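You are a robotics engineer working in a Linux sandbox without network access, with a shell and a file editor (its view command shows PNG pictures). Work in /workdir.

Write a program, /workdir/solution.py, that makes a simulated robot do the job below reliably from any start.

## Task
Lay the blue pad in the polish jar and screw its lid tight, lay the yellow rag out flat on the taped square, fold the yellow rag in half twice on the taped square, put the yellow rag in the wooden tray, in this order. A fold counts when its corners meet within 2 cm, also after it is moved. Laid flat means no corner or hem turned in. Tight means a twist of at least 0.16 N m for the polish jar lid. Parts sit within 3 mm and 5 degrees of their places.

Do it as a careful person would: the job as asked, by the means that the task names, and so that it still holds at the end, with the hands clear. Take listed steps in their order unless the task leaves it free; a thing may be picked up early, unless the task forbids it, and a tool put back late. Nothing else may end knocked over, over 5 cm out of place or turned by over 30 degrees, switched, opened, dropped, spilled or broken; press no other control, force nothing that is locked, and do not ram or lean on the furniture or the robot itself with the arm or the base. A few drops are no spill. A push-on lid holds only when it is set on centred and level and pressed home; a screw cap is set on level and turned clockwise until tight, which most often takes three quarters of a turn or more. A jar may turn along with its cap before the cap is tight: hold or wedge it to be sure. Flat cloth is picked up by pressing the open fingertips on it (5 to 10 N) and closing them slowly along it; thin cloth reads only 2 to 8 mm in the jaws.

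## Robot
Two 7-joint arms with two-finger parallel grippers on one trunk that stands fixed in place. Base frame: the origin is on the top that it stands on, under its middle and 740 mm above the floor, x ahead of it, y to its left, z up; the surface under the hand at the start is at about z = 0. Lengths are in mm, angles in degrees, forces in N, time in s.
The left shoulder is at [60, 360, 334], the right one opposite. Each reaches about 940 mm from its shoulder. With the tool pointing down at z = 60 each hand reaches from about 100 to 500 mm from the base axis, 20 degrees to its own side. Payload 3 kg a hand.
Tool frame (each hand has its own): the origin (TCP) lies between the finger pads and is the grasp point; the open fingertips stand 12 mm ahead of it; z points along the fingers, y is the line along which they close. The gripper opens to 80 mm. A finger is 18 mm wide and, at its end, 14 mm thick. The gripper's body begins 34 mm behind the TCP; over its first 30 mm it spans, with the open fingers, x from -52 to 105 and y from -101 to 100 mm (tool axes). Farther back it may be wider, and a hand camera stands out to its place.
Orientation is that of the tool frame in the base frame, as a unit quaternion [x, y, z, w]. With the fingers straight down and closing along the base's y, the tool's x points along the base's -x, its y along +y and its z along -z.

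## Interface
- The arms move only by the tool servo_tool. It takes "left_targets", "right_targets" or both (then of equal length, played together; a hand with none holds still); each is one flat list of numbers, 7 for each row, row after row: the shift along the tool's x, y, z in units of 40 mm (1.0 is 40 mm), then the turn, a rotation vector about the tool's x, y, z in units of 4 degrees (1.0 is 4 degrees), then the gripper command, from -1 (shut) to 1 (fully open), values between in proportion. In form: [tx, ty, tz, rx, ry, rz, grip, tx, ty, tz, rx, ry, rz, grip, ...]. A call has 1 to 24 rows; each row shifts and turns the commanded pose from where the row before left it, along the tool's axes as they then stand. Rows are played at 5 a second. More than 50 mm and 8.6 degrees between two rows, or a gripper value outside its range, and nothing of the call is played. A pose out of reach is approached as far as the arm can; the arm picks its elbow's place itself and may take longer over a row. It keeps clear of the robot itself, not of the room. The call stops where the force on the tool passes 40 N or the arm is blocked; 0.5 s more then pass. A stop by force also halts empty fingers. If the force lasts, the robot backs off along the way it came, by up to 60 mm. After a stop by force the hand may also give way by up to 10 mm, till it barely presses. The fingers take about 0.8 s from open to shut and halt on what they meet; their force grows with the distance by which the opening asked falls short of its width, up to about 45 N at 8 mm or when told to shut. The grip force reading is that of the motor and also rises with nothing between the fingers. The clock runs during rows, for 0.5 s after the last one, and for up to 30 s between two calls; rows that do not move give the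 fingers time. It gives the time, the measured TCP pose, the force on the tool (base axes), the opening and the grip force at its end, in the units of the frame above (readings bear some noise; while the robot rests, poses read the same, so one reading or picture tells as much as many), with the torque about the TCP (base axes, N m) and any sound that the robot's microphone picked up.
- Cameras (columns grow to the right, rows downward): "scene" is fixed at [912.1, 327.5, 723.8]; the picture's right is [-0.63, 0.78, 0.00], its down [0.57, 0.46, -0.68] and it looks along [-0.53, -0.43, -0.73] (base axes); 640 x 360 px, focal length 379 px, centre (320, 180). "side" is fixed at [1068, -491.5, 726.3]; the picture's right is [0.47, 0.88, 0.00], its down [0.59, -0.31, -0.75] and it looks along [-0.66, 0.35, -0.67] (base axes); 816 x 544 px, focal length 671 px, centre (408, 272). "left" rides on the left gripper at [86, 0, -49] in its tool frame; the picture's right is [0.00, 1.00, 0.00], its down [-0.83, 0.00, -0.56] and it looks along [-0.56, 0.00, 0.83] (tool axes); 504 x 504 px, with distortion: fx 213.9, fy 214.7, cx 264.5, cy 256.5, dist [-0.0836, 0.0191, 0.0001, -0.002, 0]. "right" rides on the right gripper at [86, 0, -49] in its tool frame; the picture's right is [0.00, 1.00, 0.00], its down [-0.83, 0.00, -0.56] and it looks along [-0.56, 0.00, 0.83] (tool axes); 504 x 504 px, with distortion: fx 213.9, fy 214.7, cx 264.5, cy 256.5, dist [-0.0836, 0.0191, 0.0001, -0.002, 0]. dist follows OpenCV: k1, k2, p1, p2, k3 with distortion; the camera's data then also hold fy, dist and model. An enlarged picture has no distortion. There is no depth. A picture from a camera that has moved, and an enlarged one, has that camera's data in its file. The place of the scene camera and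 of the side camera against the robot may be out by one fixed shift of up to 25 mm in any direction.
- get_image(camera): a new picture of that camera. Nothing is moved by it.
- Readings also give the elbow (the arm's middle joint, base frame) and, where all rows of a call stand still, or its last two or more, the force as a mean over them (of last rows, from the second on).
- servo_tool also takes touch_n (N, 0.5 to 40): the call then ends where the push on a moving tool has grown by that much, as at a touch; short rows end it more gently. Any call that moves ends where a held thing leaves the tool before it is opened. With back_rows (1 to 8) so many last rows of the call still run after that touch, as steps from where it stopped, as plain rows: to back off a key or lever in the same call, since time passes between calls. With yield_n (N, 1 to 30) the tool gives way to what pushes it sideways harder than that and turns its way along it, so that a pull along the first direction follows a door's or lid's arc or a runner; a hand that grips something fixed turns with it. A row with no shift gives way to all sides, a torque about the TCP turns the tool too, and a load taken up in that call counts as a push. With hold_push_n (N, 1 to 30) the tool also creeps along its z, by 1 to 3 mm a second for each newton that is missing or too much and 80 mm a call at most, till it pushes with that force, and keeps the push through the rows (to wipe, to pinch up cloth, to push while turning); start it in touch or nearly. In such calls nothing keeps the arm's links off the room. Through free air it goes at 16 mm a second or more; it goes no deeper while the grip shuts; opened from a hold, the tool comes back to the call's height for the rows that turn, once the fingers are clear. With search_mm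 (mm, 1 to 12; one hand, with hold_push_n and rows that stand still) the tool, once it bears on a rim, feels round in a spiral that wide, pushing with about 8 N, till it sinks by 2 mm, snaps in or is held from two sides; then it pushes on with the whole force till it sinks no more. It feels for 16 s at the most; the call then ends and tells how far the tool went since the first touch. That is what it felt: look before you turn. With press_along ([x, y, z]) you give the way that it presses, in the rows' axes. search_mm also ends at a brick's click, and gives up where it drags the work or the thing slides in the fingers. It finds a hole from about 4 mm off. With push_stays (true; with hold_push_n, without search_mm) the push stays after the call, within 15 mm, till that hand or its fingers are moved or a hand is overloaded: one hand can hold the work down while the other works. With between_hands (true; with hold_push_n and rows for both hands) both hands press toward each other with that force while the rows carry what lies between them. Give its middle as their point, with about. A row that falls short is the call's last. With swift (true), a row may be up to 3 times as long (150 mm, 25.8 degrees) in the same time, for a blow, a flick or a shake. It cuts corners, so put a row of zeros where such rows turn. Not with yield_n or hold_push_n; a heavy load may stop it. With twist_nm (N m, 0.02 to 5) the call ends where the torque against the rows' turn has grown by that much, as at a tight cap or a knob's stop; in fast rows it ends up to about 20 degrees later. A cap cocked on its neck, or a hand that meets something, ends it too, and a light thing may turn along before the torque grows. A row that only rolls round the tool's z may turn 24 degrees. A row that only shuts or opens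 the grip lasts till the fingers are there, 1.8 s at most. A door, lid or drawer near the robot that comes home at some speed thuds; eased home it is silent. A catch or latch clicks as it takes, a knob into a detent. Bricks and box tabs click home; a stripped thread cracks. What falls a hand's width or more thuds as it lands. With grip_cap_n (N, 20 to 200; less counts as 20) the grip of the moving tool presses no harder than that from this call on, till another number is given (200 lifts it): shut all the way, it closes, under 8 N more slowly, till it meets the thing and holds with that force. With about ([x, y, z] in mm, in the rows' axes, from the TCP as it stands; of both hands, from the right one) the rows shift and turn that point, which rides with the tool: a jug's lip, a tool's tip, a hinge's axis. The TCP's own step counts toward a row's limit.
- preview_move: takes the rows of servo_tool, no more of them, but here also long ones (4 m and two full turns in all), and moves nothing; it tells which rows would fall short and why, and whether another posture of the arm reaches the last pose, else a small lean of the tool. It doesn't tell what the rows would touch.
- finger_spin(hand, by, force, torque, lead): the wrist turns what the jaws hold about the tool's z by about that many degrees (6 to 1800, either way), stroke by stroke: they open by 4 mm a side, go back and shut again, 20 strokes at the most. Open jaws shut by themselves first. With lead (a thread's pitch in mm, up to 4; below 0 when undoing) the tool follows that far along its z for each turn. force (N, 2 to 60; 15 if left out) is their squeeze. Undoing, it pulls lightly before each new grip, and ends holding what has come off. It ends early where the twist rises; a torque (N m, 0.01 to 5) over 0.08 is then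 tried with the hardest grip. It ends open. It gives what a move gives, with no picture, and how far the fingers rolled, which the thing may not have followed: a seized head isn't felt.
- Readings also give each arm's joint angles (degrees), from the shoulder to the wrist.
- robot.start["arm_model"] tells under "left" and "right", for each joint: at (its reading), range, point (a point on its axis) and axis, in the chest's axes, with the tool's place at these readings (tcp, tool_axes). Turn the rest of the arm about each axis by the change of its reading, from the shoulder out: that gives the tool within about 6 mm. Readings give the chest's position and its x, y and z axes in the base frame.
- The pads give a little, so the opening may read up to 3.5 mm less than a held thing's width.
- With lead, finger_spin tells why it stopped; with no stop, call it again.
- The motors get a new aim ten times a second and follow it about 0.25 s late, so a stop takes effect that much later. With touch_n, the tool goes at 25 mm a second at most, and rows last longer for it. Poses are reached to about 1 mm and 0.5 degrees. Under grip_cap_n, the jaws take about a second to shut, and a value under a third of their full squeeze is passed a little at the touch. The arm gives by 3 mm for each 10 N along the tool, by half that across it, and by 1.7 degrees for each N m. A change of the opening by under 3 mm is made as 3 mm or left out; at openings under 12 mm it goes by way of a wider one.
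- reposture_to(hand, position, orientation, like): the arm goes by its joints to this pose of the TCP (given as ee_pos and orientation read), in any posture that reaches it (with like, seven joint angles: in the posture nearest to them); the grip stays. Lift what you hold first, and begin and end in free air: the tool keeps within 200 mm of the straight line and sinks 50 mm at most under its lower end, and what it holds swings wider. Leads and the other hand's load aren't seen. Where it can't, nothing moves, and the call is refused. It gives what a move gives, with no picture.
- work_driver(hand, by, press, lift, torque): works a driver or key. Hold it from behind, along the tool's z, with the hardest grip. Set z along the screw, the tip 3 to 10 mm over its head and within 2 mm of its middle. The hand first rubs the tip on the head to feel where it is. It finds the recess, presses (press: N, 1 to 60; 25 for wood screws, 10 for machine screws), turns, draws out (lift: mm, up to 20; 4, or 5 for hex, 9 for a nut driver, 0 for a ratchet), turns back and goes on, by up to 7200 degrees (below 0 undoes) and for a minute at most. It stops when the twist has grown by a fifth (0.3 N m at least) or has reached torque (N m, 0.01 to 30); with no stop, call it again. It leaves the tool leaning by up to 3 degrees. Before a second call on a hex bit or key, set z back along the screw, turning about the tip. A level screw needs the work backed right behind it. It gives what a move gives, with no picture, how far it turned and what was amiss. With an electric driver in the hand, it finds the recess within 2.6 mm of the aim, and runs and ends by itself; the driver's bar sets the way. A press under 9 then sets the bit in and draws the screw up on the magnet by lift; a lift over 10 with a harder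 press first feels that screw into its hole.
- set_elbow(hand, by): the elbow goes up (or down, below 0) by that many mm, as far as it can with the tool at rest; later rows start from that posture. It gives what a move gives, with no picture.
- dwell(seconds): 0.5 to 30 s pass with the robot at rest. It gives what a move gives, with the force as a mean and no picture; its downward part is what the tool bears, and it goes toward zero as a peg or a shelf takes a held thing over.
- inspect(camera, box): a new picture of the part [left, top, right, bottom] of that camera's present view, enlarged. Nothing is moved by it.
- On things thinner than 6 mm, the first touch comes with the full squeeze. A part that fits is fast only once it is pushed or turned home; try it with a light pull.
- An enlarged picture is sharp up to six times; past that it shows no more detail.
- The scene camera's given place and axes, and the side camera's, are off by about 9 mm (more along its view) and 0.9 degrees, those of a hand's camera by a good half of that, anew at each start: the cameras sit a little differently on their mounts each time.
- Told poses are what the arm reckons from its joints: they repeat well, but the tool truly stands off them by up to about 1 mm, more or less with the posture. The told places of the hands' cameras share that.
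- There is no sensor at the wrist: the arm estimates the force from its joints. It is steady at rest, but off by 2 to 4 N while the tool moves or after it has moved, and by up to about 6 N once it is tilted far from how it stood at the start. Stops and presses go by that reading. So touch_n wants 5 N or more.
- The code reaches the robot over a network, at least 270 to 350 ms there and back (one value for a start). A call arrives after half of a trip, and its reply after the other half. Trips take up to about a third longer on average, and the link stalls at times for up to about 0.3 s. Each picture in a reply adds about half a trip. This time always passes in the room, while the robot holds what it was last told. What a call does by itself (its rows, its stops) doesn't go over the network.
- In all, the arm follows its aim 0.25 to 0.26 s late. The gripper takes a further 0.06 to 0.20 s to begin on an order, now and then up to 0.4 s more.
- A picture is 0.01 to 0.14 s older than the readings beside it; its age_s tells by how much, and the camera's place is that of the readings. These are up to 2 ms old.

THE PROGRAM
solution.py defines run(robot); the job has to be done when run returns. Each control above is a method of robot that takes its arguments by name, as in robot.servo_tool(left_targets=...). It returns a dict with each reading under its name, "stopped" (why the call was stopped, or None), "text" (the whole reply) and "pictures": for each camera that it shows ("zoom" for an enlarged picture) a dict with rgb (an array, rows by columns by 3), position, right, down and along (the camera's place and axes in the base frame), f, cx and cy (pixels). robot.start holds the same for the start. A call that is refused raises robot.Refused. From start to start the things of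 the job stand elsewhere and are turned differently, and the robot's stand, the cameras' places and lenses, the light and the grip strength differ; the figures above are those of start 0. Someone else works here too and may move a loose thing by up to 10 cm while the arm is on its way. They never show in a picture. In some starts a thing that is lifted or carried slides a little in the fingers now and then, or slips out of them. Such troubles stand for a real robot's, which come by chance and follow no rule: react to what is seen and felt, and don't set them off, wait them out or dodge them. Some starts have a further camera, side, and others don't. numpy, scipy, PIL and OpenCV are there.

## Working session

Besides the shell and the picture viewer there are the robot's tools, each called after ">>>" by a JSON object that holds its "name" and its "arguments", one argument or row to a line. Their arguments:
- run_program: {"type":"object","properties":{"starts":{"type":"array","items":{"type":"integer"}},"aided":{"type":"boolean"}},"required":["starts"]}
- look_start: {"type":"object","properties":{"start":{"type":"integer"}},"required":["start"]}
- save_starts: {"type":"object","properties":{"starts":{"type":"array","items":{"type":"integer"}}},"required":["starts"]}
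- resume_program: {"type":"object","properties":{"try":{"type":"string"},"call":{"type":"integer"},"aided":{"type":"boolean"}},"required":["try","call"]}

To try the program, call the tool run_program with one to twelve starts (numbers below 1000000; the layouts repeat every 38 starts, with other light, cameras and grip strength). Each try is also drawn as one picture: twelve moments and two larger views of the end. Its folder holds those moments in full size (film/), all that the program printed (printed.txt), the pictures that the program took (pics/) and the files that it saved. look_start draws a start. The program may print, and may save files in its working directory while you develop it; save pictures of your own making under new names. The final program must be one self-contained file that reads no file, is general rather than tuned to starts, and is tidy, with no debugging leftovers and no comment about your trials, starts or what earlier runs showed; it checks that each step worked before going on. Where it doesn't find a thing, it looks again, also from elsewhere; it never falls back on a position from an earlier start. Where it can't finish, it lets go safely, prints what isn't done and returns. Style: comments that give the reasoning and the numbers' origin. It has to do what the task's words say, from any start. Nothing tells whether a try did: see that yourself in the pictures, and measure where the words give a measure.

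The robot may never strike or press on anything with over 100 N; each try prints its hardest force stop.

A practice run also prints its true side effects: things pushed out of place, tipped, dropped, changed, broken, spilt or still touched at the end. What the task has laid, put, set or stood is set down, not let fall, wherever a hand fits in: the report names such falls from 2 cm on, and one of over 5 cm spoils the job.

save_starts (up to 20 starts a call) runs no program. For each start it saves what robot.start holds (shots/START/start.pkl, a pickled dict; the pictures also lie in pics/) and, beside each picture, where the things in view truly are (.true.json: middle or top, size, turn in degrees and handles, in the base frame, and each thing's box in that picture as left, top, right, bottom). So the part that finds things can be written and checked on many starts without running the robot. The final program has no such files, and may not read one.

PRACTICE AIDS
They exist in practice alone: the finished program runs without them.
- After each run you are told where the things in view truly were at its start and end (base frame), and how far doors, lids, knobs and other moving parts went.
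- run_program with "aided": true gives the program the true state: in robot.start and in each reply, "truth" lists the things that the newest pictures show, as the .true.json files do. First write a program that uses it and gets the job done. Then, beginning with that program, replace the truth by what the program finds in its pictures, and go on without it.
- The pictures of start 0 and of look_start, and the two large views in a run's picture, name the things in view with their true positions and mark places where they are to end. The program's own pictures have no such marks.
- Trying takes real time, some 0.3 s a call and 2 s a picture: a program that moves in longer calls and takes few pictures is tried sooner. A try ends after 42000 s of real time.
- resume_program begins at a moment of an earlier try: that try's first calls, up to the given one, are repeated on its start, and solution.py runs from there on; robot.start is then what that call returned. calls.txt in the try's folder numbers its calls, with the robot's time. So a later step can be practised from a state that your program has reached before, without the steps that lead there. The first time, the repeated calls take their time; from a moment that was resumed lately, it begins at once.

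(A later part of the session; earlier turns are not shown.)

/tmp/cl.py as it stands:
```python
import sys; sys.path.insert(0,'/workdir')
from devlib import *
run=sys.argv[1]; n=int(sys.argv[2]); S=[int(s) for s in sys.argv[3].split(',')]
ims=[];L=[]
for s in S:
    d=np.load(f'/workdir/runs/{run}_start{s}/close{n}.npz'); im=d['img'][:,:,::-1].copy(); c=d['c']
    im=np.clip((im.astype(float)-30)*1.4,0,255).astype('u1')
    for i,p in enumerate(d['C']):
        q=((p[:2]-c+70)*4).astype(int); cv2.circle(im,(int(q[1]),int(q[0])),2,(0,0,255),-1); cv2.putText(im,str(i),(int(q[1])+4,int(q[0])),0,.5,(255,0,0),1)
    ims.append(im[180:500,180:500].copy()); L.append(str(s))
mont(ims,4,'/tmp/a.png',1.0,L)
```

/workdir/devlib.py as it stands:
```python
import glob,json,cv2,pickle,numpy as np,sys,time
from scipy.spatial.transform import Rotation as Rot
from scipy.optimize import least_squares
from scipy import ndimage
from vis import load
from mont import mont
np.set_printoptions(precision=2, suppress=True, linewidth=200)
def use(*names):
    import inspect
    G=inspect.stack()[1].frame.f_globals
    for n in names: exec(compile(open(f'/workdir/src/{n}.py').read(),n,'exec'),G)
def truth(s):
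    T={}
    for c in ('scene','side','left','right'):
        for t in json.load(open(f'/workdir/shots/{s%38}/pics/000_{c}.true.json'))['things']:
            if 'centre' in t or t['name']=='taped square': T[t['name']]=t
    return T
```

>>> {"name": "run_program", "arguments": {
  "starts": [38,39,40,41,42,45,46,47,49,51,64,70],
  "aided": true
}}

```text
start 38: the program ran to its end; ended at 449 s after 151 calls; force stops 0; side effects: none; picture: runs/039_start38/film.png
truly, at the start (base frame, mm): polish jar middle [467.0, 188.0, 38.0], turned 161.0 degrees; blue polish pad middle [542.0, 163.0, 20.0], turned 161.0 degrees; polish jar lid middle [649.0, 168.0, 16.0], turned 90.0 degrees; yellow rag middle [472.0, -135.0, 19.0], its own corners [[579.0, -167.0, 1.0], [546.0, -86.0, 1.0], [496.0, -42.0, 24.0], [334.0, -226.0, 2.0]], 29% lying open; taped square top [480.0, -140.0, 0.0], turned 90.0 degrees; wooden tray top [545.0, -499.0, 6.0], turned 83.0 degrees; polish board middle [542.0, 163.0, 6.0], turned 161.0 degrees; wooden tray middle [545.0, -499.0, 20.0], turned 83.0 degrees
truly, at the end (base frame, mm): polish jar middle [467.0, 188.0, 38.0], turned 161.0 degrees; blue polish pad middle [542.0, 163.0, 20.0], turned 161.0 degrees; polish jar lid middle [649.0, 168.0, 16.0], turned 90.0 degrees; yellow rag middle [542.0, -508.0, 10.0], its own corners [[477.0, -408.0, 9.0], [479.0, -409.0, 12.0], [474.0, -418.0, 7.0], [472.0, -407.0, 7.0]], 27% lying open; taped square top [480.0, -140.0, 0.0], turned 90.0 degrees; wooden tray top [545.0, -499.0, 6.0], turned 83.0 degrees; wooden tray middle [545.0, -499.0, 20.0], turned 83.0 degrees; polish board middle [542.0, 163.0, 6.0], turned 161.0 degrees

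start 39: the program ran to its end; ended at 442 s after 175 calls; force stops 2, the hardest at 40 N; side effects: none; picture: runs/039_start39/film.png
truly, at the start (base frame, mm): polish jar middle [427.0, 193.0, 38.0], turned 164.0 degrees; blue polish pad middle [635.0, 179.0, 15.0], turned 50.0 degrees; polish jar lid middle [605.0, 108.0, 15.0], turned 114.0 degrees; yellow rag middle [472.0, -135.0, 19.0], its own corners [[579.0, -167.0, 1.0], [546.0, -86.0, 1.0], [496.0, -42.0, 24.0], [334.0, -226.0, 2.0]], 29% lying open; taped square top [480.0, -140.0, 0.0], turned 90.0 degrees; wooden tray top [479.0, -508.0, 6.0], turned 102.0 degrees; polish board middle [504.0, 171.0, 6.0], turned 164.0 degrees; wooden tray middle [479.0, -508.0, 20.0], turned 102.0 degrees
truly, at the end (base frame, mm): polish jar middle [427.0, 193.0, 38.0], turned 164.0 degrees; blue polish pad middle [635.0, 179.0, 15.0], turned 50.0 degrees; polish jar lid middle [605.0, 108.0, 15.0], turned 114.0 degrees; yellow rag middle [477.0, -120.0, 4.0], its own corners [[397.0, -209.0, 8.0], [413.0, -214.0, 1.0], [399.0, -203.0, 1.0], [393.0, -211.0, 7.0]], 25% lying open; taped square top [480.0, -140.0, 0.0], turned 90.0 degrees; wooden tray top [479.0, -508.0, 6.0], turned 102.0 degrees; polish board middle [504.0, 171.0, 6.0], turned 164.0 degrees; wooden tray middle [479.0, -508.0, 20.0], turned 102.0 degrees

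start 40: the program ran to its end; ended at 433 s after 141 calls; force stops 9, the hardest at 40 N; side effects: none; picture: runs/039_start40/film.png
truly, at the start (base frame, mm): polish jar middle [461.0, 175.0, 38.0], turned 174.0 degrees; blue polish pad middle [541.0, 166.0, 20.0], turned 174.0 degrees; polish jar lid middle [622.0, 178.0, 19.0], turned -51.0 degrees; yellow rag middle [472.0, -135.0, 19.0], its own corners [[579.0, -167.0, 1.0], [546.0, -86.0, 1.0], [496.0, -42.0, 24.0], [334.0, -226.0, 2.0]], 29% lying open; taped square top [480.0, -140.0, 0.0], turned 90.0 degrees; wooden tray top [473.0, -491.0, 6.0], turned 90.0 degrees; polish board middle [541.0, 166.0, 6.0], turned 174.0 degrees; wooden tray middle [473.0, -491.0, 20.0], turned 90.0 degrees
truly, at the end (base frame, mm): polish jar middle [461.0, 175.0, 38.0], turned 174.0 degrees; blue polish pad middle [541.0, 166.0, 20.0], turned 174.0 degrees; polish jar lid middle [622.0, 178.0, 19.0], turned -51.0 degrees; yellow rag middle [450.0, -130.0, 2.0], its own corners [[628.0, 23.0, 1.0], [618.0, -302.0, 1.0], [354.0, -290.0, 1.0], [353.0, 22.0, 1.0]], 84% lying open; taped square top [480.0, -140.0, 0.0], turned 90.0 degrees; wooden tray top [473.0, -491.0, 6.0], turned 90.0 degrees; wooden tray middle [473.0, -491.0, 20.0], turned 90.0 degrees; polish board middle [541.0, 166.0, 6.0], turned 174.0 degrees

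start 41: the program ran to its end; ended at 425 s after 144 calls; force stops 0; side effects: none; picture: runs/039_start41/film.png
truly, at the start (base frame, mm): polish jar middle [451.0, 167.0, 38.0], turned 174.0 degrees; blue polish pad middle [530.0, 159.0, 20.0], turned 174.0 degrees; polish jar lid middle [632.0, 188.0, 16.0], turned -35.0 degrees; yellow rag middle [472.0, -135.0, 19.0], its own corners [[579.0, -167.0, 1.0], [546.0, -86.0, 1.0], [496.0, -42.0, 24.0], [334.0, -226.0, 2.0]], 29% lying open; taped square top [480.0, -140.0, 0.0], turned 90.0 degrees; wooden tray top [524.0, -503.0, 6.0], turned 92.0 degrees; polish board middle [530.0, 159.0, 6.0], turned 174.0 degrees; wooden tray middle [524.0, -503.0, 20.0], turned 92.0 degrees
truly, at the end (base frame, mm): polish jar middle [451.0, 167.0, 38.0], turned 174.0 degrees; blue polish pad middle [530.0, 159.0, 20.0], turned 174.0 degrees; polish jar lid middle [632.0, 188.0, 16.0], turned -35.0 degrees; yellow rag middle [528.0, -521.0, 12.0], its own corners [[451.0, -436.0, 7.0], [447.0, -435.0, 8.0], [425.0, -452.0, 8.0], [472.0, -453.0, 7.0]], 26% lying open; taped square top [480.0, -140.0, 0.0], turned 90.0 degrees; wooden tray top [524.0, -503.0, 6.0], turned 92.0 degrees; wooden tray middle [524.0, -503.0, 20.0], turned 92.0 degrees; polish board middle [530.0, 159.0, 6.0], turned 174.0 degrees

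start 42: the program ran to its end; ended at 421 s after 128 calls; force stops 3, the hardest at 40 N; side effects: none; picture: runs/039_start42/film.png
truly, at the start (base frame, mm): polish jar middle [424.0, 187.0, 38.0], turned 173.0 degrees; blue polish pad middle [504.0, 177.0, 20.0], turned 173.0 degrees; polish jar lid middle [605.0, 199.0, 17.0], turned -16.0 degrees; yellow rag middle [472.0, -135.0, 19.0], its own corners [[579.0, -167.0, 1.0], [546.0, -86.0, 1.0], [496.0, -42.0, 24.0], [334.0, -226.0, 2.0]], 29% lying open; taped square top [480.0, -140.0, 0.0], turned 90.0 degrees; wooden tray top [534.0, -507.0, 6.0], turned 85.0 degrees; polish board middle [504.0, 177.0, 6.0], turned 173.0 degrees; wooden tray middle [534.0, -507.0, 20.0], turned 85.0 degrees
truly, at the end (base frame, mm): polish jar middle [424.0, 187.0, 38.0], turned 173.0 degrees; blue polish pad middle [504.0, 177.0, 20.0], turned 173.0 degrees; polish jar lid middle [605.0, 199.0, 17.0], turned -16.0 degrees; yellow rag middle [488.0, -160.0, 2.0], its own corners [[689.0, -7.0, 1.0], [648.0, -339.0, 1.0], [291.0, -311.0, 5.0], [315.0, 15.0, 11.0]], 97% lying open; taped square top [480.0, -140.0, 0.0], turned 90.0 degrees; wooden tray top [534.0, -507.0, 6.0], turned 85.0 degrees; polish board middle [504.0, 177.0, 6.0], turned 173.0 degrees; wooden tray middle [534.0, -507.0, 20.0], turned 85.0 degrees

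start 45: the program ran to its end; ended at 410 s after 140 calls; force stops 3, the hardest at 40 N; side effects: none; picture: runs/039_start45/film.png
truly, at the start (base frame, mm): polish jar middle [433.0, 179.0, 38.0], turned 180.0 degrees; blue polish pad middle [513.0, 178.0, 20.0], turned 180.0 degrees; polish jar lid middle [633.0, 178.0, 18.0], turned -163.0 degrees; yellow rag middle [472.0, -135.0, 19.0], its own corners [[579.0, -167.0, 1.0], [546.0, -86.0, 1.0], [496.0, -42.0, 24.0], [334.0, -226.0, 2.0]], 29% lying open; taped square top [480.0, -140.0, 0.0], turned 90.0 degrees; wooden tray top [570.0, -493.0, 6.0], turned 87.0 degrees; polish board middle [513.0, 178.0, 6.0], turned 180.0 degrees; wooden tray middle [570.0, -493.0, 20.0], turned 87.0 degrees
truly, at the end (base frame, mm): polish jar middle [433.0, 179.0, 38.0], turned 180.0 degrees; blue polish pad middle [513.0, 178.0, 20.0], turned 180.0 degrees; polish jar lid middle [633.0, 178.0, 18.0], turned -163.0 degrees; yellow rag middle [343.0, -6.0, 10.0], its own corners [[394.0, 113.0, 6.0], [423.0, -94.0, 2.0], [451.0, -23.0, 3.0], [400.0, -36.0, 3.0]], 37% lying open; taped square top [480.0, -140.0, 0.0], turned 90.0 degrees; wooden tray top [570.0, -493.0, 6.0], turned 87.0 degrees; polish board middle [513.0, 178.0, 6.0], turned 180.0 degrees; wooden tray middle [570.0, -493.0, 20.0], turned 87.0 degrees

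start 46: the program ran to its end; ended at 416 s after 139 calls; force stops 0; side effects: none; picture: runs/039_start46/film.png
truly, at the start (base frame, mm): polish jar middle [427.0, 191.0, 38.0], turned 173.0 degrees; blue polish pad middle [506.0, 181.0, 20.0], turned 173.0 degrees; polish jar lid middle [618.0, 124.0, 14.0], turned 142.0 degrees; yellow rag middle [472.0, -135.0, 19.0], its own corners [[579.0, -167.0, 1.0], [546.0, -86.0, 1.0], [496.0, -42.0, 24.0], [334.0, -226.0, 2.0]], 29% lying open; taped square top [480.0, -140.0, 0.0], turned 90.0 degrees; wooden tray top [561.0, -490.0, 6.0], turned 86.0 degrees; polish board middle [506.0, 181.0, 6.0], turned 173.0 degrees; wooden tray middle [561.0, -490.0, 20.0], turned 86.0 degrees
truly, at the end (base frame, mm): polish jar middle [427.0, 191.0, 38.0], turned 173.0 degrees; blue polish pad middle [506.0, 181.0, 20.0], turned 173.0 degrees; polish jar lid middle [618.0, 124.0, 14.0], turned 142.0 degrees; yellow rag middle [569.0, -459.0, 25.0], its own corners [[597.0, -329.0, 10.0], [487.0, -416.0, 9.0], [485.0, -415.0, 7.0], [560.0, -340.0, 1.0]], 29% lying open; taped square top [480.0, -140.0, 0.0], turned 90.0 degrees; wooden tray top [561.0, -493.0, 6.0], turned 86.0 degrees; wooden tray middle [561.0, -493.0, 20.0], turned 86.0 degrees; polish board middle [506.0, 181.0, 6.0], turned 173.0 degrees

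start 47: the program ran to its end; ended at 418 s after 149 calls; force stops 5, the hardest at 40 N; side effects: none; picture: runs/039_start47/film.png
truly, at the start (base frame, mm): polish jar middle [483.0, 136.0, 38.0], turned 166.0 degrees; blue polish pad middle [561.0, 116.0, 20.0], turned 166.0 degrees; polish jar lid middle [617.0, 62.0, 19.0], turned -118.0 degrees; yellow rag middle [472.0, -185.0, 19.0], its own corners [[579.0, -217.0, 1.0], [546.0, -136.0, 1.0], [496.0, -92.0, 24.0], [334.0, -276.0, 2.0]], 29% lying open; taped square top [480.0, -190.0, 0.0], turned 90.0 degrees; wooden tray top [489.0, -533.0, 6.0], turned 89.0 degrees; polish board middle [561.0, 116.0, 6.0], turned 166.0 degrees; wooden tray middle [489.0, -533.0, 20.0], turned 89.0 degrees
truly, at the end (base frame, mm): polish jar middle [483.0, 136.0, 38.0], turned 166.0 degrees; blue polish pad middle [561.0, 116.0, 20.0], turned 166.0 degrees; polish jar lid middle [617.0, 62.0, 19.0], turned -118.0 degrees; yellow rag middle [431.0, -180.0, 5.0], its own corners [[624.0, -330.0, 1.0], [359.0, -329.0, 14.0], [404.0, -41.0, 1.0], [530.0, 33.0, 11.0]], 79% lying open; taped square top [480.0, -190.0, 0.0], turned 90.0 degrees; wooden tray top [489.0, -533.0, 6.0], turned 89.0 degrees; wooden tray middle [489.0, -533.0, 20.0], turned 89.0 degrees; polish board middle [561.0, 116.0, 6.0], turned 166.0 degrees

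start 49: the program ran to its end; ended at 426 s after 140 calls; force stops 1, the hardest at 40 N; side effects: none; picture: runs/039_start49/film.png
truly, at the start (base frame, mm): polish jar middle [447.0, 170.0, 38.0], turned 173.0 degrees; blue polish pad middle [527.0, 161.0, 20.0], turned 173.0 degrees; polish jar lid middle [599.0, 118.0, 19.0], turned 31.0 degrees; yellow rag middle [422.0, -135.0, 19.0], its own corners [[529.0, -167.0, 1.0], [496.0, -86.0, 1.0], [446.0, -42.0, 24.0], [284.0, -226.0, 2.0]], 29% lying open; taped square top [430.0, -140.0, 0.0], turned 90.0 degrees; wooden tray top [515.0, -494.0, 6.0], turned 86.0 degrees; polish board middle [527.0, 161.0, 6.0], turned 173.0 degrees; wooden tray middle [515.0, -494.0, 20.0], turned 86.0 degrees
truly, at the end (base frame, mm): polish jar middle [447.0, 170.0, 38.0], turned 173.0 degrees; blue polish pad middle [527.0, 161.0, 20.0], turned 173.0 degrees; polish jar lid middle [599.0, 118.0, 19.0], turned 31.0 degrees; yellow rag middle [508.0, -507.0, 10.0], its own corners [[436.0, -412.0, 8.0], [439.0, -411.0, 10.0], [430.0, -419.0, 7.0], [432.0, -414.0, 7.0]], 26% lying open; taped square top [430.0, -140.0, 0.0], turned 90.0 degrees; wooden tray top [515.0, -497.0, 6.0], turned 86.0 degrees; wooden tray middle [515.0, -497.0, 20.0], turned 86.0 degrees; polish board middle [527.0, 161.0, 6.0], turned 173.0 degrees

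start 51: the program ran to its end; ended at 428 s after 129 calls; force stops 0; side effects: none; picture: runs/039_start51/film.png
truly, at the start (base frame, mm): polish jar middle [629.0, 94.0, 33.0], turned 82.0 degrees; blue polish pad middle [534.0, 183.0, 20.0], turned 163.0 degrees; polish jar lid middle [662.0, 181.0, 14.0], turned -101.0 degrees; yellow rag middle [472.0, -135.0, 19.0], its own corners [[579.0, -167.0, 1.0], [546.0, -86.0, 1.0], [496.0, -42.0, 24.0], [334.0, -226.0, 2.0]], 29% lying open; taped square top [480.0, -140.0, 0.0], turned 90.0 degrees; wooden tray top [498.0, -505.0, 6.0], turned 80.0 degrees; polish board middle [534.0, 183.0, 6.0], turned 163.0 degrees; wooden tray middle [498.0, -505.0, 20.0], turned 80.0 degrees
truly, at the end (base frame, mm): polish jar middle [629.0, 94.0, 33.0], turned 82.0 degrees; blue polish pad middle [534.0, 183.0, 20.0], turned 163.0 degrees; polish jar lid middle [662.0, 181.0, 14.0], turned -101.0 degrees; yellow rag middle [493.0, -123.0, 4.0], its own corners [[401.0, -202.0, 1.0], [404.0, -207.0, 7.0], [414.0, -206.0, 1.0], [404.0, -197.0, 1.0]], 27% lying open; taped square top [480.0, -140.0, 0.0], turned 90.0 degrees; wooden tray top [498.0, -505.0, 6.0], turned 80.0 degrees; polish board middle [534.0, 183.0, 6.0], turned 163.0 degrees; wooden tray middle [498.0, -505.0, 20.0], turned 80.0 degrees

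start 64: the program ran to its end; ended at 424 s after 146 calls; force stops 1, the hardest at 40 N; side effects: none; picture: runs/039_start64/film.png
truly, at the start (base frame, mm): polish jar middle [460.0, 150.0, 38.0], turned -180.0 degrees; blue polish pad middle [606.0, 103.0, 17.0], turned -132.0 degrees; polish jar lid middle [646.0, 195.0, 15.0], turned 137.0 degrees; yellow rag middle [472.0, -135.0, 19.0], its own corners [[579.0, -167.0, 1.0], [546.0, -86.0, 1.0], [496.0, -42.0, 24.0], [334.0, -226.0, 2.0]], 29% lying open; taped square top [480.0, -140.0, 0.0], turned 90.0 degrees; wooden tray top [504.0, -506.0, 6.0], turned 93.0 degrees; polish board middle [540.0, 150.0, 6.0], turned -180.0 degrees; wooden tray middle [504.0, -506.0, 20.0], turned 93.0 degrees
truly, at the end (base frame, mm): polish jar middle [460.0, 150.0, 38.0], turned 180.0 degrees; blue polish pad middle [606.0, 103.0, 17.0], turned -132.0 degrees; polish jar lid middle [646.0, 195.0, 15.0], turned 137.0 degrees; yellow rag middle [356.0, -103.0, 10.0], its own corners [[425.0, -222.0, 1.0], [408.0, -42.0, 2.0], [238.0, -92.0, 10.0], [385.0, -211.0, 1.0]], 32% lying open; taped square top [480.0, -140.0, 0.0], turned 90.0 degrees; wooden tray top [504.0, -506.0, 6.0], turned 93.0 degrees; polish board middle [540.0, 150.0, 6.0], turned 180.0 degrees

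start 70: the program ran to its end; ended at 445 s after 144 calls; force stops 2, the hardest at 40 N; side effects: none; picture: runs/039_start70/film.png
truly, at the start (base frame, mm): polish jar middle [495.0, 133.0, 38.0], turned 177.0 degrees; blue polish pad middle [575.0, 128.0, 20.0], turned 177.0 degrees; polish jar lid middle [652.0, 77.0, 17.0], turned -32.0 degrees; yellow rag middle [472.0, -185.0, 19.0], its own corners [[579.0, -217.0, 1.0], [546.0, -136.0, 1.0], [496.0, -92.0, 24.0], [334.0, -276.0, 2.0]], 29% lying open; taped square top [480.0, -190.0, 0.0], turned 90.0 degrees; wooden tray top [515.0, -547.0, 6.0], turned 83.0 degrees; wooden tray middle [515.0, -547.0, 20.0], turned 83.0 degrees; polish board middle [575.0, 128.0, 6.0], turned 177.0 degrees
truly, at the end (base frame, mm): polish jar middle [495.0, 133.0, 38.0], turned 177.0 degrees; blue polish pad middle [575.0, 128.0, 20.0], turned 177.0 degrees; polish jar lid middle [652.0, 77.0, 17.0], turned -32.0 degrees; yellow rag middle [371.0, -176.0, 12.0], its own corners [[337.0, -358.0, 12.0], [456.0, -280.0, 1.0], [344.0, 68.0, 8.0], [500.0, -131.0, 22.0]], 39% lying open; taped square top [480.0, -190.0, 0.0], turned 90.0 degrees; wooden tray top [515.0, -547.0, 6.0], turned 83.0 degrees; wooden tray middle [515.0, -547.0, 20.0], turned 83.0 degrees; polish board middle [575.0, 128.0, 6.0], turned 177.0 degrees
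```

```bash
cd /workdir; cat cl.py; python cl.py 039 38,39,40,41,42,45 | cut -c1-200
```

```text
import sys,re
# compact log: one line for each step
run=sys.argv[1]
for s in sys.argv[2].split(','):
    print('==',s); out=''
    for l in open(f'runs/{run}_start{s}/log.txt'):
        l=l.strip()
        if l.startswith(('tips','File','^','try:','raise','~')) : continue
        if l.startswith('VAR'): print(l[4:int(sys.argv[3]) if len(sys.argv)>3 else 30]); continue
        if l.startswith('SEEN'):
            m=re.match(r'SEEN (t\d+) (\S+) (s\d+) (A\d+)\S* \| ?(.*)',l); t=m.group(5)
            if t.startswith('C'): t='C'+t[t.index(' top'):].replace(' top ','^')
            t=re.sub(r'^F \S+ ','F',t).replace(' top ','^').replace(' mid','m')
            if out: print(out)
            out=f'{m.group(1)[1:]} {m.group(4)} {m.group(3) if not t.startswith("C") else ""} {t} >'; continue
        if l.startswith('cut'): l='CUT:'+('force' if 'limit' in l else 'arms' if 'other arm' in l else l[8:70])
        if l.startswith('pinch'): l='p('+' '.join(re.findall(r'(?<=z)[\d.]+',l))+' '+' '.join(re.findall(r'w[\d.]+',l))+')'
        if l.startswith('grips'): l='g'+''.join('(%d,%d)'%(round(int(a)/10),round(int(b)/10)) for a,b in re.findall(r'\[(-?\d+),(-?\d+),',l))
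        l=re.sub(r'taut (\d+) F(-?\d+) w\S+ \S+',r'T\1',l)
        out+=' '+l
    print(out)
== 38
w0=58 z0=12.8 slack=2 wear
27 A33  C^62 0.29 > g(0,10)(-14,-7) p(12.8 w3.0 w2.6) T298 > 3.0 2.4 repost l [30,-32,-18,153,-12,58,-39] [12,-30,-1,153,-1,57,-48]
75 A110 s44 Fz[1,1,12,1]m[-9,0]^37 0.89 > g(-17,-15)(17,-16) p(12.8 w2.4 w2.2) T348 > 2.4 1.8
113 A109 s34 Fz[1,3,1,1]m[16,-5]^28 0.89 > g(-14,-17)(17,-15) p(12.8 w1.8 w2.4) T313 > 1.8 2.4 repost l [31,-32,-20,153,-12,58,-39] [12,-30,-1,153,-1,57,-48]
154 A118 s10 Fz[1,1,1,1]m[7,-27]^18 0.96 > g(18,12)(-17,14) p(12.8 w2.4 w2.6) T358 > 2.4 2.8 repost l [27,-32,-16,153,-10,58,-41] [12,-30,-1,153,-1,57,-48] repost r [49,10,-4,104,-20,89,-40] [24,10,23
197 A107 s41 Fz[1,13,1,5]m[18,8]^32 0.87 > g(-14,-16)(16,-16) p(12.8 w2.2 w1.6) T320 > 2.2 1.6
238 A124 s5 Fz[1,1,6,4]m[18,5]^7 1.00 > p(12.5 w2.6 w2.6)
274 A62 s4 H far[1,-7] near[1,-4]^14 > p(12.7 w6.2) G w6.2 5.0 f2 n4 sk2 repost l [-105,58,123,150,-47,76,-10] [12,-30,-1,153,-1,57,-48]
318 A32 s2 Q u[13,0,-1,3] v[-7,0,-6,-10] max 14 z[1,1,2,7]^18 > p(14.3 w6.0) trial 80 62 8 18 w4.8 Q u[9,0,0,75] v[-6,0,-6,-4] max 77 z[7,7,14,25] top 48 back Q u[21,0,-4,-29] v[0,0,4,-6] max 50 z[1,1
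446 A33 s5 Q u[11,0,0,1] v[3,0,5,7] max 11 z[7,7,9,12]^24 > RAG DONE t448
== 39
w0=58 z0=12.2 slack=4 wear
29 A34  C^62 0.29 > g(0,9)(-14,-8) CUT:force p(13.0 w2.7 w2.3) T293 > 2.7 2.3 repost l [38,-34,-26,153,-16,59,-36] [18,-30,-7,153,-4,57,-46]
78 A121 s8 Fz[1,1,8,15]m[-10,-1]^15 0.98 > g(-18,-16)(17,-16) CUT:arms CUT:arms CUT:arms CUT:arms repost l [37,-33,-25,154,-16,58,-36] [18,-30,-7,153,-4,57,-46]
103 A122 s8 Fz[1,1,8,15]m[-10,-1]^15 0.98 > g(16,15)(-19,15) p(12.2 w2.0 w0.0) p(11.5 w2.0) T349 > 2.3 2.0 repost l [32,-32,-20,153,-13,58,-38] [18,-30,-7,153,-4,57,-46] repost r [47,10,-2,105,-20,89,
155 A120 s23 Fz[1,1,3,12]m[22,20]^30 0.96 > g(17,17)(-14,20) p(12.2 w2.0 w2.0) T323 > 2.3 2.0 repost l [34,-32,-22,153,-14,58,-37] [18,-30,-7,153,-4,57,-46] repost r [62,9,-18,105,-18,88,-42] [23,10,2
199 A111 s54 Fz[1,1,1,11]m[6,22]^26 0.90 > g(18,16)(-17,16) p(12.2 w2.0 w2.3) T363 > 2.0 2.3 repost l [32,-32,-21,153,-13,58,-39] [18,-30,-7,153,-4,57,-46] repost r [45,9,0,105,-21,88,-40] [23,10,24,1
243 A122 s7 Fz[1,1,2,1]m[2,-8]^10 0.98 > g(-17,15)(-14,-19) CUT:reach right hand out of reach, approached as far as the arm ca CUT:reach right hand out of reach, approached as far as the arm ca CUT:re
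278 A122 s8 Fz[1,1,2,1]m[2,-8]^10 0.98 > g(-17,15)(-14,-19) CUT:reach right hand out of reach, approached as far as the arm ca CUT:reach right hand out of reach, approached as far as the arm ca CUT:re
315 A122 s7 Fz[1,1,2,1]m[2,-8]^10 0.98 > g(-17,15)(-14,-19) CUT:reach right hand out of reach, approached as far as the arm ca CUT:reach right hand out of reach, approached as far as the arm ca CUT:re
364 A123 s7 Fz[1,1,4,1]m[-13,-2]^12 0.99 > p(12.5 w2.3 w2.7) repost l [-102,59,122,149,-48,78,-9] [18,-30,-7,153,-4,57,-46]
407 A63 s3 H far[0,-7] near[0,-4]^9 > p(12.7 w3.1) G w3.1 5.1 f2 n2 sk-1 RAG DONE t442
== 40
w0=58 z0=11.6 slack=2 wear
27 A34  C^62 0.29 > g(0,9)(-14,-8) CUT:force CUT:force CUT:force p(14.0 w2.3 w0.0) CUT:force CUT:force CUT:force p(13.3 w0.0) CUT:force CUT:force CUT:force p(12.6 w0.0) repost r [12,11,36,104,-26,90,-
94 A39  C^57 0.32 > g(0,10)(-15,-8) p(11.6 w2.9 w2.1) T290 LOST trail w2.9 repost l [31,-32,-19,153,-12,58,-39] [15,-30,-4,153,-2,57,-47]
140 A44  C^28 0.37 > g(6,14)(-25,6) p(11.6 w2.9 w2.1) T387 > 2.1 2.5
180 A61  C^34 0.50 > g(-14,18)(3,-8) p(11.6 w2.5 w2.7) T381 > 2.7 2.5 repost l [32,-33,-21,153,-14,59,-38] [15,-30,-4,153,-2,57,-47]
225 A108 s25 Fz[23,1,3,2]m[1,-8]^23 0.86 > g(-14,17)(-15,-18) p(11.6 w3.4 w2.1) T367 > 3.4 3.1 repost r [-66,-36,97,105,9,85,-64] [24,10,22,105,-24,89,-38]
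270 A83  C^37 0.67 > shake right [-113,-190] p(13.0 w2.7) trail w2.7
304 A56  C^28 0.45 > g(-29,11)(-6,-11) p(11.6 w2.7 w9.2) T409 > 2.9 10.3
353 A71  C^26 0.58 > g(5,10)(-8,-17) p(11.6 w2.1 w1.7) T318 > 2.1 1.7 repost l [42,-35,-31,153,-20,60,-33] [15,-30,-4,153,-2,57,-47]
398 A104  C^29 0.83 > g(12,17)(-19,14) p(11.6 w2.3 w2.9) T324 > 2.1 3.4 RAG DONE t432
== 41
w0=58 z0=12.8 slack=4 wear
28 A33  C^62 0.29 > g(0,9)(-14,-8) p(12.8 w2.9 w2.4) T295 > 2.9 2.4 repost l [39,-34,-27,153,-17,59,-35] [16,-30,-5,153,-3,57,-46]
79 A117 s22 Fz[1,1,16,1]m[-11,-2]^19 0.95 > g(-18,-15)(17,-15) p(12.8 w2.4 w1.9) T364 > 2.4 2.2
117 A123 s6 Fz[1,3,2,2]m[6,15]^7 0.99 > g(15,20)(-16,18) p(12.8 w1.9 w1.9) T314 > 1.7 1.9 repost l [33,-32,-22,153,-14,58,-38] [16,-30,-5,153,-3,57,-46] repost r [51,9,-7,105,-20,88,-41] [26,9,21,105,
158 A123 s12 Fz[1,1,2,1]m[23,-1]^14 0.98 > g(20,14)(-15,16) p(12.8 w2.2 w0.0) p(12.1 w1.9) T365 > 1.9 1.9 repost l [30,-32,-18,153,-12,59,-39] [16,-30,-5,153,-3,57,-46] repost r [58,10,-14,105,-19,88,
212 A124 s5 Fz[1,1,10,1]m[-9,13]^10 1.00 > p(12.5 w2.6 w2.6) repost l [-5,-31,16,153,9,58,-57] [16,-30,-5,153,-3,57,-46]
246 A63 s4 H far[-8,-4] near[-3,-1]^14 > p(12.7 w5.5) G w5.5 4.8 f8 n0 sk0 repost l [-35,-41,44,152,31,64,-74] [16,-30,-5,153,-3,57,-46]
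292 A32 s3 Q u[10,0,-4,-3] v[-2,0,2,1] max 14 z[3,1,1,6]^18 > p(14.3 w6.0) trial 80 70 8 40 w4.6 Q u[4,0,-1,0] v[-2,0,-4,-4] max 8 z[9,9,11,16] top 41 back Q u[24,0,-3,1] v[-25,0,-1,-13] max 36 z[6,1,
421 A32 s14 Q u[18,0,-1,15] v[21,0,-4,-26] max 47 z[7,7,8,8]^34 > RAG DONE t424
== 42
w0=58 z0=12.2 slack=2 wear
28 A33  C^62 0.29 > g(0,9)(-14,-8) CUT:force CUT:force p(13.8 w3.4 w2.5) T291 > 3.2 2.5 repost l [36,-33,-24,153,-16,59,-36] [17,-30,-5,153,-3,57,-46]
90 A63  C^59 0.52 > g(-4,18)(-15,-16) CUT:force p(13.0 w3.6 w2.7) T419 > 3.6 2.7 repost l [29,-32,-17,153,-11,58,-40] [17,-30,-5,153,-3,57,-46] repost r [-66,-36,97,105,10,86,-65] [22,9,24,105,-24,89,
146 A60  C^40 0.48 > g(-21,19)(1,-4) p(12.2 w2.9 w1.9) T391 > 2.9 1.7
191 A40  C^48 0.34 > shake right [-105,98] p(13.0 w4.8) trail w4.8
228 A45  C^61 0.36 > g(-28,0)(1,4) p(12.2 w2.7 w1.7) T305 > 2.5 1.7 repost l [56,-40,-42,152,-29,64,-25] [17,-30,-5,153,-3,57,-46]
270 A105  C^28 0.84 > g(-20,-12)(12,-16) p(12.2 w1.3 w1.7) T330 > 1.3 1.7 repost r [8,12,40,104,-27,91,-35] [22,9,24,105,-24,89,-38]
310 A124 s12 Fz[1,1,14,4]m[23,0]^14 0.99 > g(-16,-15)(20,-16) p(12.2 w2.1 w1.7) T376 > 1.9 1.9
359 A119 s27 Fz[1,14,4,4]m[11,20]^16 0.95 > g(17,17)(-13,19) p(12.2 w0.0 w3.0) p(11.5 w0.0) p(10.8 w1.7) T294 > 1.7 3.0 RAG DONE t420
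== 45
w0=58 z0=11.6 slack=4 wear
28 A33  C^62 0.29 > g(0,9)(-14,-8) CUT:force CUT:force p(13.2 w3.7 w2.4) T298 > 3.6 2.3 repost l [35,-32,-23,153,-14,58,-37] [15,-30,-4,153,-2,57,-47]
111 A63  C^63 0.50 > g(-2,18)(-14,-16) CUT:force p(12.4 w3.4 w1.0) T425 > 3.2 1.0 repost l [28,-32,-17,153,-10,58,-41] [15,-30,-4,153,-2,57,-47] repost r [-65,-48,90,105,20,88,-73] [24,10,23,105,-24,9
172 A72  C^29 0.57 > g(-23,20)(-14,-18) CUT:reach right hand out of reach, approached as far as the arm ca CUT:reach right hand out of reach, approached as far as the arm ca CUT:reach right hand out o
207 A72  C^29 0.58 > g(7,-1)(-14,-18) CUT:reach right hand out of reach, approached as far as the arm ca CUT:reach right hand out of reach, approached as far as the arm ca CUT:reach right hand out of 
245 A72  C^29 0.58 > shake right [-209,191] p(13.0 w4.0) trail w4.0 repost r [58,9,-14,105,-19,88,-42] [24,10,23,105,-24,90,-37]
287 A60  C^28 0.48 > g(-30,11)(6,-8) p(11.6 w2.4 w2.0) T424 > 2.4 2.0 repost l [-4,-31,15,154,9,57,-57] [15,-30,-4,153,-2,57,-47]
331 A72  C^28 0.57 > g(-18,18)(9,-6) p(11.6 w3.1 w1.8) T400 > 3.1 1.8
371 A68  C^39 0.55 > g(-3,11)(-15,-23) p(11.6 w2.9 w2.2) T410 > 2.9 2.2 RAG DONE t410
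```

```bash
cd /workdir; python cl.py 039 46,47,49,51,64,70 | sed -E 's/ repost [lr] \[[^]]*\] \[[^]]*\]//g; s/CUT:reach[^C]*/CUT:reach /g' | cut -c1-170; for s in 38 39 41 46 49 51; do echo == $s; grep -E "trial|back" runs/039_start$s/log.txt | grep -v VAR | cut -c1-120; done
```

```text
== 46
w0=66 z0=12.8 slack=2 wear
27 A33  C^62 0.29 > g(0,9)(-14,-8) p(12.8 w3.6 w1.7) T297 > 3.6 1.7
77 A121 s10 Fz[1,1,11,3]m[-1,9]^13 0.98 > g(-16,-16)(19,-13) p(12.8 w1.3 w2.0) T362 > 1.0 2.0
116 A123 s5 Fz[1,5,2,1]m[14,1]^8 1.00 > g(-14,18)(-15,-17) p(12.8 w1.7 w2.0) T364 > 1.7 2.0
158 A109 s35 Fz[1,2,1,1]m[14,-17]^32 0.88 > g(-13,-19)(17,-16) p(12.8 w2.0 w2.0) T314 > 2.0 2.0
201 A122 s5 Fz[3,2,2,2]m[0,11]^10 0.99 > p(12.5 w2.3 w2.3)
234 A62 s8 H far[-7,2] near[-8,30]^17 > p(12.7 w2.0) G w2.0 4.0 f9 n-3 sk25
284 A31 s6 Q u[18,0,-3,-1] v[10,0,-1,20] max 23 z[1,1,2,7]^36 > p(14.3 w2.3) trial 80 62 8 18 w2.3 Q u[19,0,-2,26] v[5,0,2,12] max 30 z[7,7,9,15] top 38 back Q u[-88,0,7,
413 A36  C^59 0.29 > RAG DONE t415
== 47
w0=66 z0=12.2 slack=4 wear
28 A34  C^62 0.29 > g(0,10)(-14,-8) CUT:force p(13.0 w9.2 w2.2) T299 > 2.6 2.2
81 A116 s24 Fz[1,1,10,1]m[-4,6]^18 0.94 > g(-18,-14)(18,-15) p(12.2 w2.0 w2.0) T362 > 2.0 2.0
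117 A116 s21 Fz[1,1,1,8]m[36,-12]^22 0.93 > g(15,19)(17,-16) p(12.2 w2.6 w1.8) T379 > 3.5 1.3
171 A112 s39 Fz[4,2,10,11]m[21,34]^17 0.91 > g(15,18)(-15,20) CUT:force p(13.0 w2.0 w2.0) T314 > 1.8 2.0
225 A124 s7 Fz[15,3,12,1]m[8,8]^15 0.99 > p(12.5 w2.9 w2.6)
266 A63 s19 H far[-35,-12] near[-29,34]^21 > shake right [-146,-78] CUT:reach CUT:reach CUT:reach CUT:reach CUT:reach CUT:reach CUT:reach CUT:reach CUT:reach CUT:reach CU
369 A43  C^39 0.36 > g(-28,11)(0,-7) p(12.2 w0.0 w7.5) p(11.5 w2.2) T356 > 2.4 4.0 RAG DONE t417
== 49
w0=66 z0=11.6 slack=2 wear
27 A34  C^62 0.29 > g(0,9)(-14,-8) p(11.6 w3.0 w2.5) T297 > 3.0 2.5
76 A121 s7 Fz[1,1,7,1]m[-8,-5]^11 0.97 > g(-17,-16)(17,-16) CUT:arms CUT:arms CUT:arms
103 A121 s6 Fz[1,1,7,1]m[-8,-5]^11 0.97 > g(16,15)(-19,14) CUT:force p(12.4 w1.8 w2.3) T357 > 1.8 2.8
162 A124 s2 Fz[1,1,2,1]m[18,5]^5 1.00 > g(17,19)(-14,17) p(11.6 w2.5 w1.8) T336 > 2.1 1.8
212 A125 s4 Fz[1,1,1,1]m[0,0]^6 1.00 > p(12.5 w2.5 w3.0)
254 A63 s4 H far[1,-2] near[1,-3]^13 > p(12.7 w3.7) G w3.7 5.3 f-1 n3 sk5
296 A32 s2 Q u[12,0,-3,1] v[-9,0,-4,-7] max 16 z[2,2,7,7]^20 > p(14.3 w4.1) trial 110 120 25 18 w4.1 Q u[9,0,-1,0] v[-7,0,-4,-4] max 11 z[7,7,13,14] top 39 back Q u[14,0,
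423 A33 s5 Q u[5,0,-2,-4] v[-2,0,4,7] max 12 z[7,7,8,10]^25 > RAG DONE t425
== 51
w0=66 z0=12.8 slack=4 wear
28 A34  C^62 0.29 > g(0,9)(-14,-8) p(12.8 w3.3 w2.0) T294 > 3.1 1.8
79 A121 s9 Fz[1,1,8,4]m[-4,7]^10 0.98 > g(-16,-16)(19,-13) p(12.8 w2.2 w2.4) T366 > 2.2 2.4
125 A121 s6 Fz[1,1,3,7]m[-4,-8]^11 0.97 > g(-14,-19)(16,-17) p(12.8 w2.6 w1.5) T313 > 2.6 1.3
172 A124 s5 Fz[1,1,4,1]m[13,7]^7 1.00 > g(-17,-14)(19,-16) p(12.8 w1.8 w2.4) T379 > 2.0 2.0
219 A113 s45 Fz[1,1,4,1]m[30,-2]^27 0.92 > g(-13,-18)(18,-15) p(12.8 w3.1 w2.2) T304 > 3.1 2.2
270 A108 s30 Fz[1,12,3,1]m[22,-17]^33 0.86 > g(-14,-16)(16,-17) p(12.8 w2.0 w2.4) T312 > 1.8 2.2
308 A105  C^21 0.84 > g(-17,-14)(14,-16) p(12.8 w3.3 w1.3) T318 > 3.1 1.3
345 A123 s4 Fz[1,1,7,2]m[4,15]^10 1.00 > p(12.5 w2.4 w2.9)
391 A62 s4 H far[2,-4] near[1,-6]^15 > p(12.7 w4.2) G w4.2 5.7 f-2 n2 sk-3 RAG DONE t427
== 64
w0=66 z0=12.2 slack=2 wear
29 A33  C^62 0.29 > g(0,10)(-14,-8) p(12.2 w2.2 w1.8) T287 > 2.3 1.8
77 A107 s12 Fz[3,1,1,26]m[-2,49]^26 0.86 > g(17,16)(-18,15) p(12.2 w1.8 w2.0) T369 > 1.1 1.8
122 A107 s6 Fz[1,24,4,1]m[63,6]^24 0.87 > g(-8,-17)(17,-18) p(12.2 w2.0 w1.6) CUT:arms T233 LOST trail w1.6
163 A42  C^38 0.34 > shake right [-235,87] p(13.0 w2.2) trail w2.2
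202 A49  C^34 0.40 > g(-26,9)(1,-9) p(12.2 w0.0 w4.0) p(11.5 w0.0) p(10.8 w1.6) T409 > 1.6 4.3
259 A75  C^47 0.60 > g(-20,11)(10,0) CUT:force p(13.0 w4.1 w1.6) T418 > 4.1 1.6
320 A41  C^71 0.33 > g(-16,25)(-12,-2) p(12.2 w1.6 w10.3) T345 > 1.6 10.4
360 A50  C^55 0.40 > g(-10,14)(-13,-21) CUT:reach CUT:reach CUT:reach CUT:reach CUT:reach CUT:reach CUT:reach CUT:reach CUT:reach CUT:reach CUT:reach CUT:reach 
394 A50  C^55 0.40 > shake right [-97,120] p(13.0 w10.6) trail w3.8 RAG DONE t423
== 70
w0=66 z0=11.6 slack=4 wear
30 A33  C^62 0.29 > g(0,10)(-14,-8) CUT:force p(12.4 w3.1 w2.2) T293 > 3.1 1.9
83 A121 s4 Fz[1,1,5,1]m[1,1]^8 0.98 > g(-16,-16)(19,-14) p(11.6 w1.9 w1.9) T367 > 1.9 1.6
129 A123 s5 Fz[1,3,1,1]m[9,8]^9 1.00 > g(16,20)(-15,17) p(11.6 w1.9 w1.9) T314 > 1.6 1.9
172 A124 s13 Fz[1,1,3,1]m[16,-6]^14 1.00 > g(-16,-15)(20,-16) p(11.6 w1.9 w1.9) T380 > 1.9 1.9
211 A108 s38 Fz[1,1,2,29]m[25,18]^30 0.87 > g(16,19)(-10,18) p(11.6 w0.0 w3.4) p(10.9 w1.9) T262 > 1.9 3.4
265 A102  C^25 0.81 > g(-17,-14)(19,-12) p(11.6 w3.1 w1.9) T374 > 3.1 1.9
309 A96  C^21 0.78 > g(-13,16)(-13,-20) CUT:reach CUT:reach CUT:reach CUT:reach CUT:reach 
366 A89  C^18 0.72 > shake right [23,169] p(13.0 w3.1) trail w3.1
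403 A46  C^39 0.38 > g(-27,12)(-2,-13) CUT:force p(12.4 w8.1 w4.0) T420 > 8.7 3.4 RAG DONE t444
== 38
   trial 80 62 8 18 w4.8 Q u[9,0,0,75] v[-6,0,-6,-4] max 77 z[7,7,14,25] top 48
   back Q u[21,0,-4,-29] v[0,0,4,-6] max 50 z[1,1,20,9] top 34
   trial 95 90 15 18 w4.4 Q u[5,0,-2,-3] v[1,0,3,5] max 10 z[7,8,10,13] top 37
   back Q u[10,0,-4,-4] v[2,0,6,7] max 15 z[1,1,1,3] top 32
   trial 110 120 25 18 w4.2 Q u[7,0,-2,-2] v[3,0,6,8] max 11 z[7,7,9,13] top 40
   back Q u[10,0,-1,-1] v[4,0,8,7] max 11 z[1,1,2,3] top 32
   trial 80 70 8 40 w4.2 Q u[12,0,-1,71] v[5,0,7,8] max 74 z[7,7,8,29] top 46
   back Q u[13,0,-2,-2] v[3,0,11,9] max 17 z[1,1,2,3] top 32
   trial 100 105 25 35 w4.2 Q u[7,0,-3,-2] v[5,0,9,11] max 12 z[7,7,10,12] top 36
   back Q u[14,0,-2,-2] v[0,0,8,8] max 18 z[1,1,2,4] top 32
   trial 70 50 8 18 w4.0 Q u[11,0,0,1] v[3,0,5,7] max 11 z[7,7,9,12] top 37
== 39
== 41
   trial 80 70 8 40 w4.6 Q u[4,0,-1,0] v[-2,0,-4,-4] max 8 z[9,9,11,16] top 41
   back Q u[24,0,-3,1] v[-25,0,-1,-13] max 36 z[6,1,2,8] top 34
   trial 100 105 25 35 w4.6 Q u[16,0,0,6] v[-18,0,-2,-13] max 25 z[14,7,9,18] top 39
   back Q u[27,0,-4,4] v[-39,0,5,-22] max 54 z[8,1,1,5] top 38
   trial 70 50 8 18 w4.3 Q u[15,0,-1,4] v[-11,0,-1,-10] max 19 z[13,7,9,19] top 38
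   back Q u[46,0,-3,9] v[-35,0,-4,-31] max 58 z[6,1,1,1] top 34
   trial 80 62 8 18 w4.3 Q u[6,0,-1,13] v[33,0,-2,-15] max 48 z[8,7,8,13] top 40
   back Q u[18,0,-2,12] v[8,0,0,-29] max 37 z[3,1,1,1] top 34
   trial 95 90 15 18 w4.3 Q u[12,0,-1,15] v[23,0,-1,-24] max 47 z[7,7,8,7] top 41
   back Q u[17,0,-5,10] v[7,0,-2,-31] max 38 z[3,1,1,1] top 34
   trial 110 120 25 18 w4.3 Q u[18,0,-1,15] v[21,0,-4,-27] max 48 z[7,7,8,8] top 38
== 46
   trial 80 62 8 18 w2.3 Q u[19,0,-2,26] v[5,0,2,12] max 30 z[7,7,9,15] top 38
   back Q u[-88,0,7,-90] v[20,0,-2,23] max 102 z[6,7,1,24] top 51
   trial 95 90 15 18 w2.3 C [[13,-282],[94,-202],[85,-205],[1,-303]] top 60 0.27
   back C [[-89,-31],[-25,-83],[46,-29],[-91,-34]] top 55 0.20
   trial 110 120 25 18 w2.3 C [[-6,-280],[80,-229],[103,-200],[3,-281]] top 58 0.27
   back C [[-91,-32],[-21,-80],[50,-18],[-92,-34]] top 57 0.20
   trial 80 70 8 40 w2.3 C [[3,-274],[97,-216],[127,-192],[11,-276]] top 57 0.29
   back C [[-88,-22],[-10,-76],[41,-22],[-94,-28]] top 59 0.19
   trial 100 105 25 35 w2.3 C [[2,-273],[89,-217],[119,-199],[13,-274]] top 57 0.29
   back C [[-86,-26],[-36,-91],[36,-22],[-92,-31]] top 53 0.21
   trial 70 50 8 18 w2.3 C [[7,-274],[80,-200],[118,-187],[10,-275]] top 59 0.29
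== 49
   trial 110 120 25 18 w4.1 Q u[9,0,-1,0] v[-7,0,-4,-4] max 11 z[7,7,13,14] top 39
   back Q u[14,0,-5,-5] v[-9,0,-6,-5] max 19 z[2,1,2,3] top 33
   trial 80 70 8 40 w4.1 Q u[10,0,-2,74] v[-6,0,-5,-2] max 77 z[8,7,8,22] top 49
   back Q u[11,0,-3,-4] v[-6,0,-10,-8] max 15 z[1,1,2,4] top 34
   trial 100 105 25 35 w3.9 Q u[8,0,-2,-2] v[-4,0,-4,1] max 11 z[8,7,8,10] top 36
   back Q u[9,0,-5,-6] v[-5,0,-4,0] max 15 z[1,1,1,2] top 34
   trial 70 50 8 18 w3.9 Q u[6,0,-1,-2] v[-3,0,-3,1] max 9 z[7,7,8,10] top 36
   back Q u[12,0,-4,-5] v[-3,0,-4,0] max 17 z[1,1,2,3] top 34
   trial 80 62 8 18 w3.9 Q u[6,0,-1,74] v[-2,0,-2,3] max 75 z[7,8,9,21] top 47
   back Q u[8,0,-5,-6] v[-3,0,3,6] max 16 z[1,1,1,2] top 33
   trial 95 90 15 18 w3.7 Q u[6,0,-2,-3] v[-2,0,5,8] max 13 z[7,7,8,10] top 37
== 51
```

```bash
cd /workdir; cat lk.py; python lk.py 039 6 0.5 38:1,2,3,4,5 39:1,3,4,5 41:1,2,3 46:1,2,3,4 47:1,2,3,4 51:4,5,6,7
```

```text
import sys,glob,pickle,cv2,numpy as np
from devlib import *
use('head','const','geo','view','tape','ragsee')
def getview(D):
    v=View.__new__(View); v.__dict__.update(D['view']); v.rgb=v.rgb.astype(np.float32); return v
def plan(f,half=270,step=1.0,centre=(0,0),mark=True,z=2):
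    D=pickle.load(open(f,'rb')); v=getview(D); c=D.get('centre',centre); g=Grid(c,half,step)
    im=v.plan(g,z).clip(0,255).astype('u1')[...,::-1].copy()
    if mark and D['C'] is not None:
        for p in D['C']:
            q=v.on_plane(v.flat_pixels(v.project(p)),z)[0]
            r,cc=g.cell(q); cv2.circle(im,(int(cc),int(r)),3,(0,0,255),-1)
    return im[::-1,::-1].copy()
if __name__=='__main__':
    run=sys.argv[1]; F=[];L=[]
    for a in sys.argv[4:]:
        s,idx=a.split(':'); fs=sorted(glob.glob(f'runs/{run}_start{s}/look*.pkl'))
        for i in (range(len(fs)) if idx=='' else map(int,idx.split(','))):
            F.append(plan(fs[i],*( (270,1.) if 'look.pkl' in fs[i] else (135,.5,(0,0),True,10)))); L.append(f'{s}:{i}')
    mont(F,int(sys.argv[2]),'/tmp/a.png',float(sys.argv[3]),L)
```

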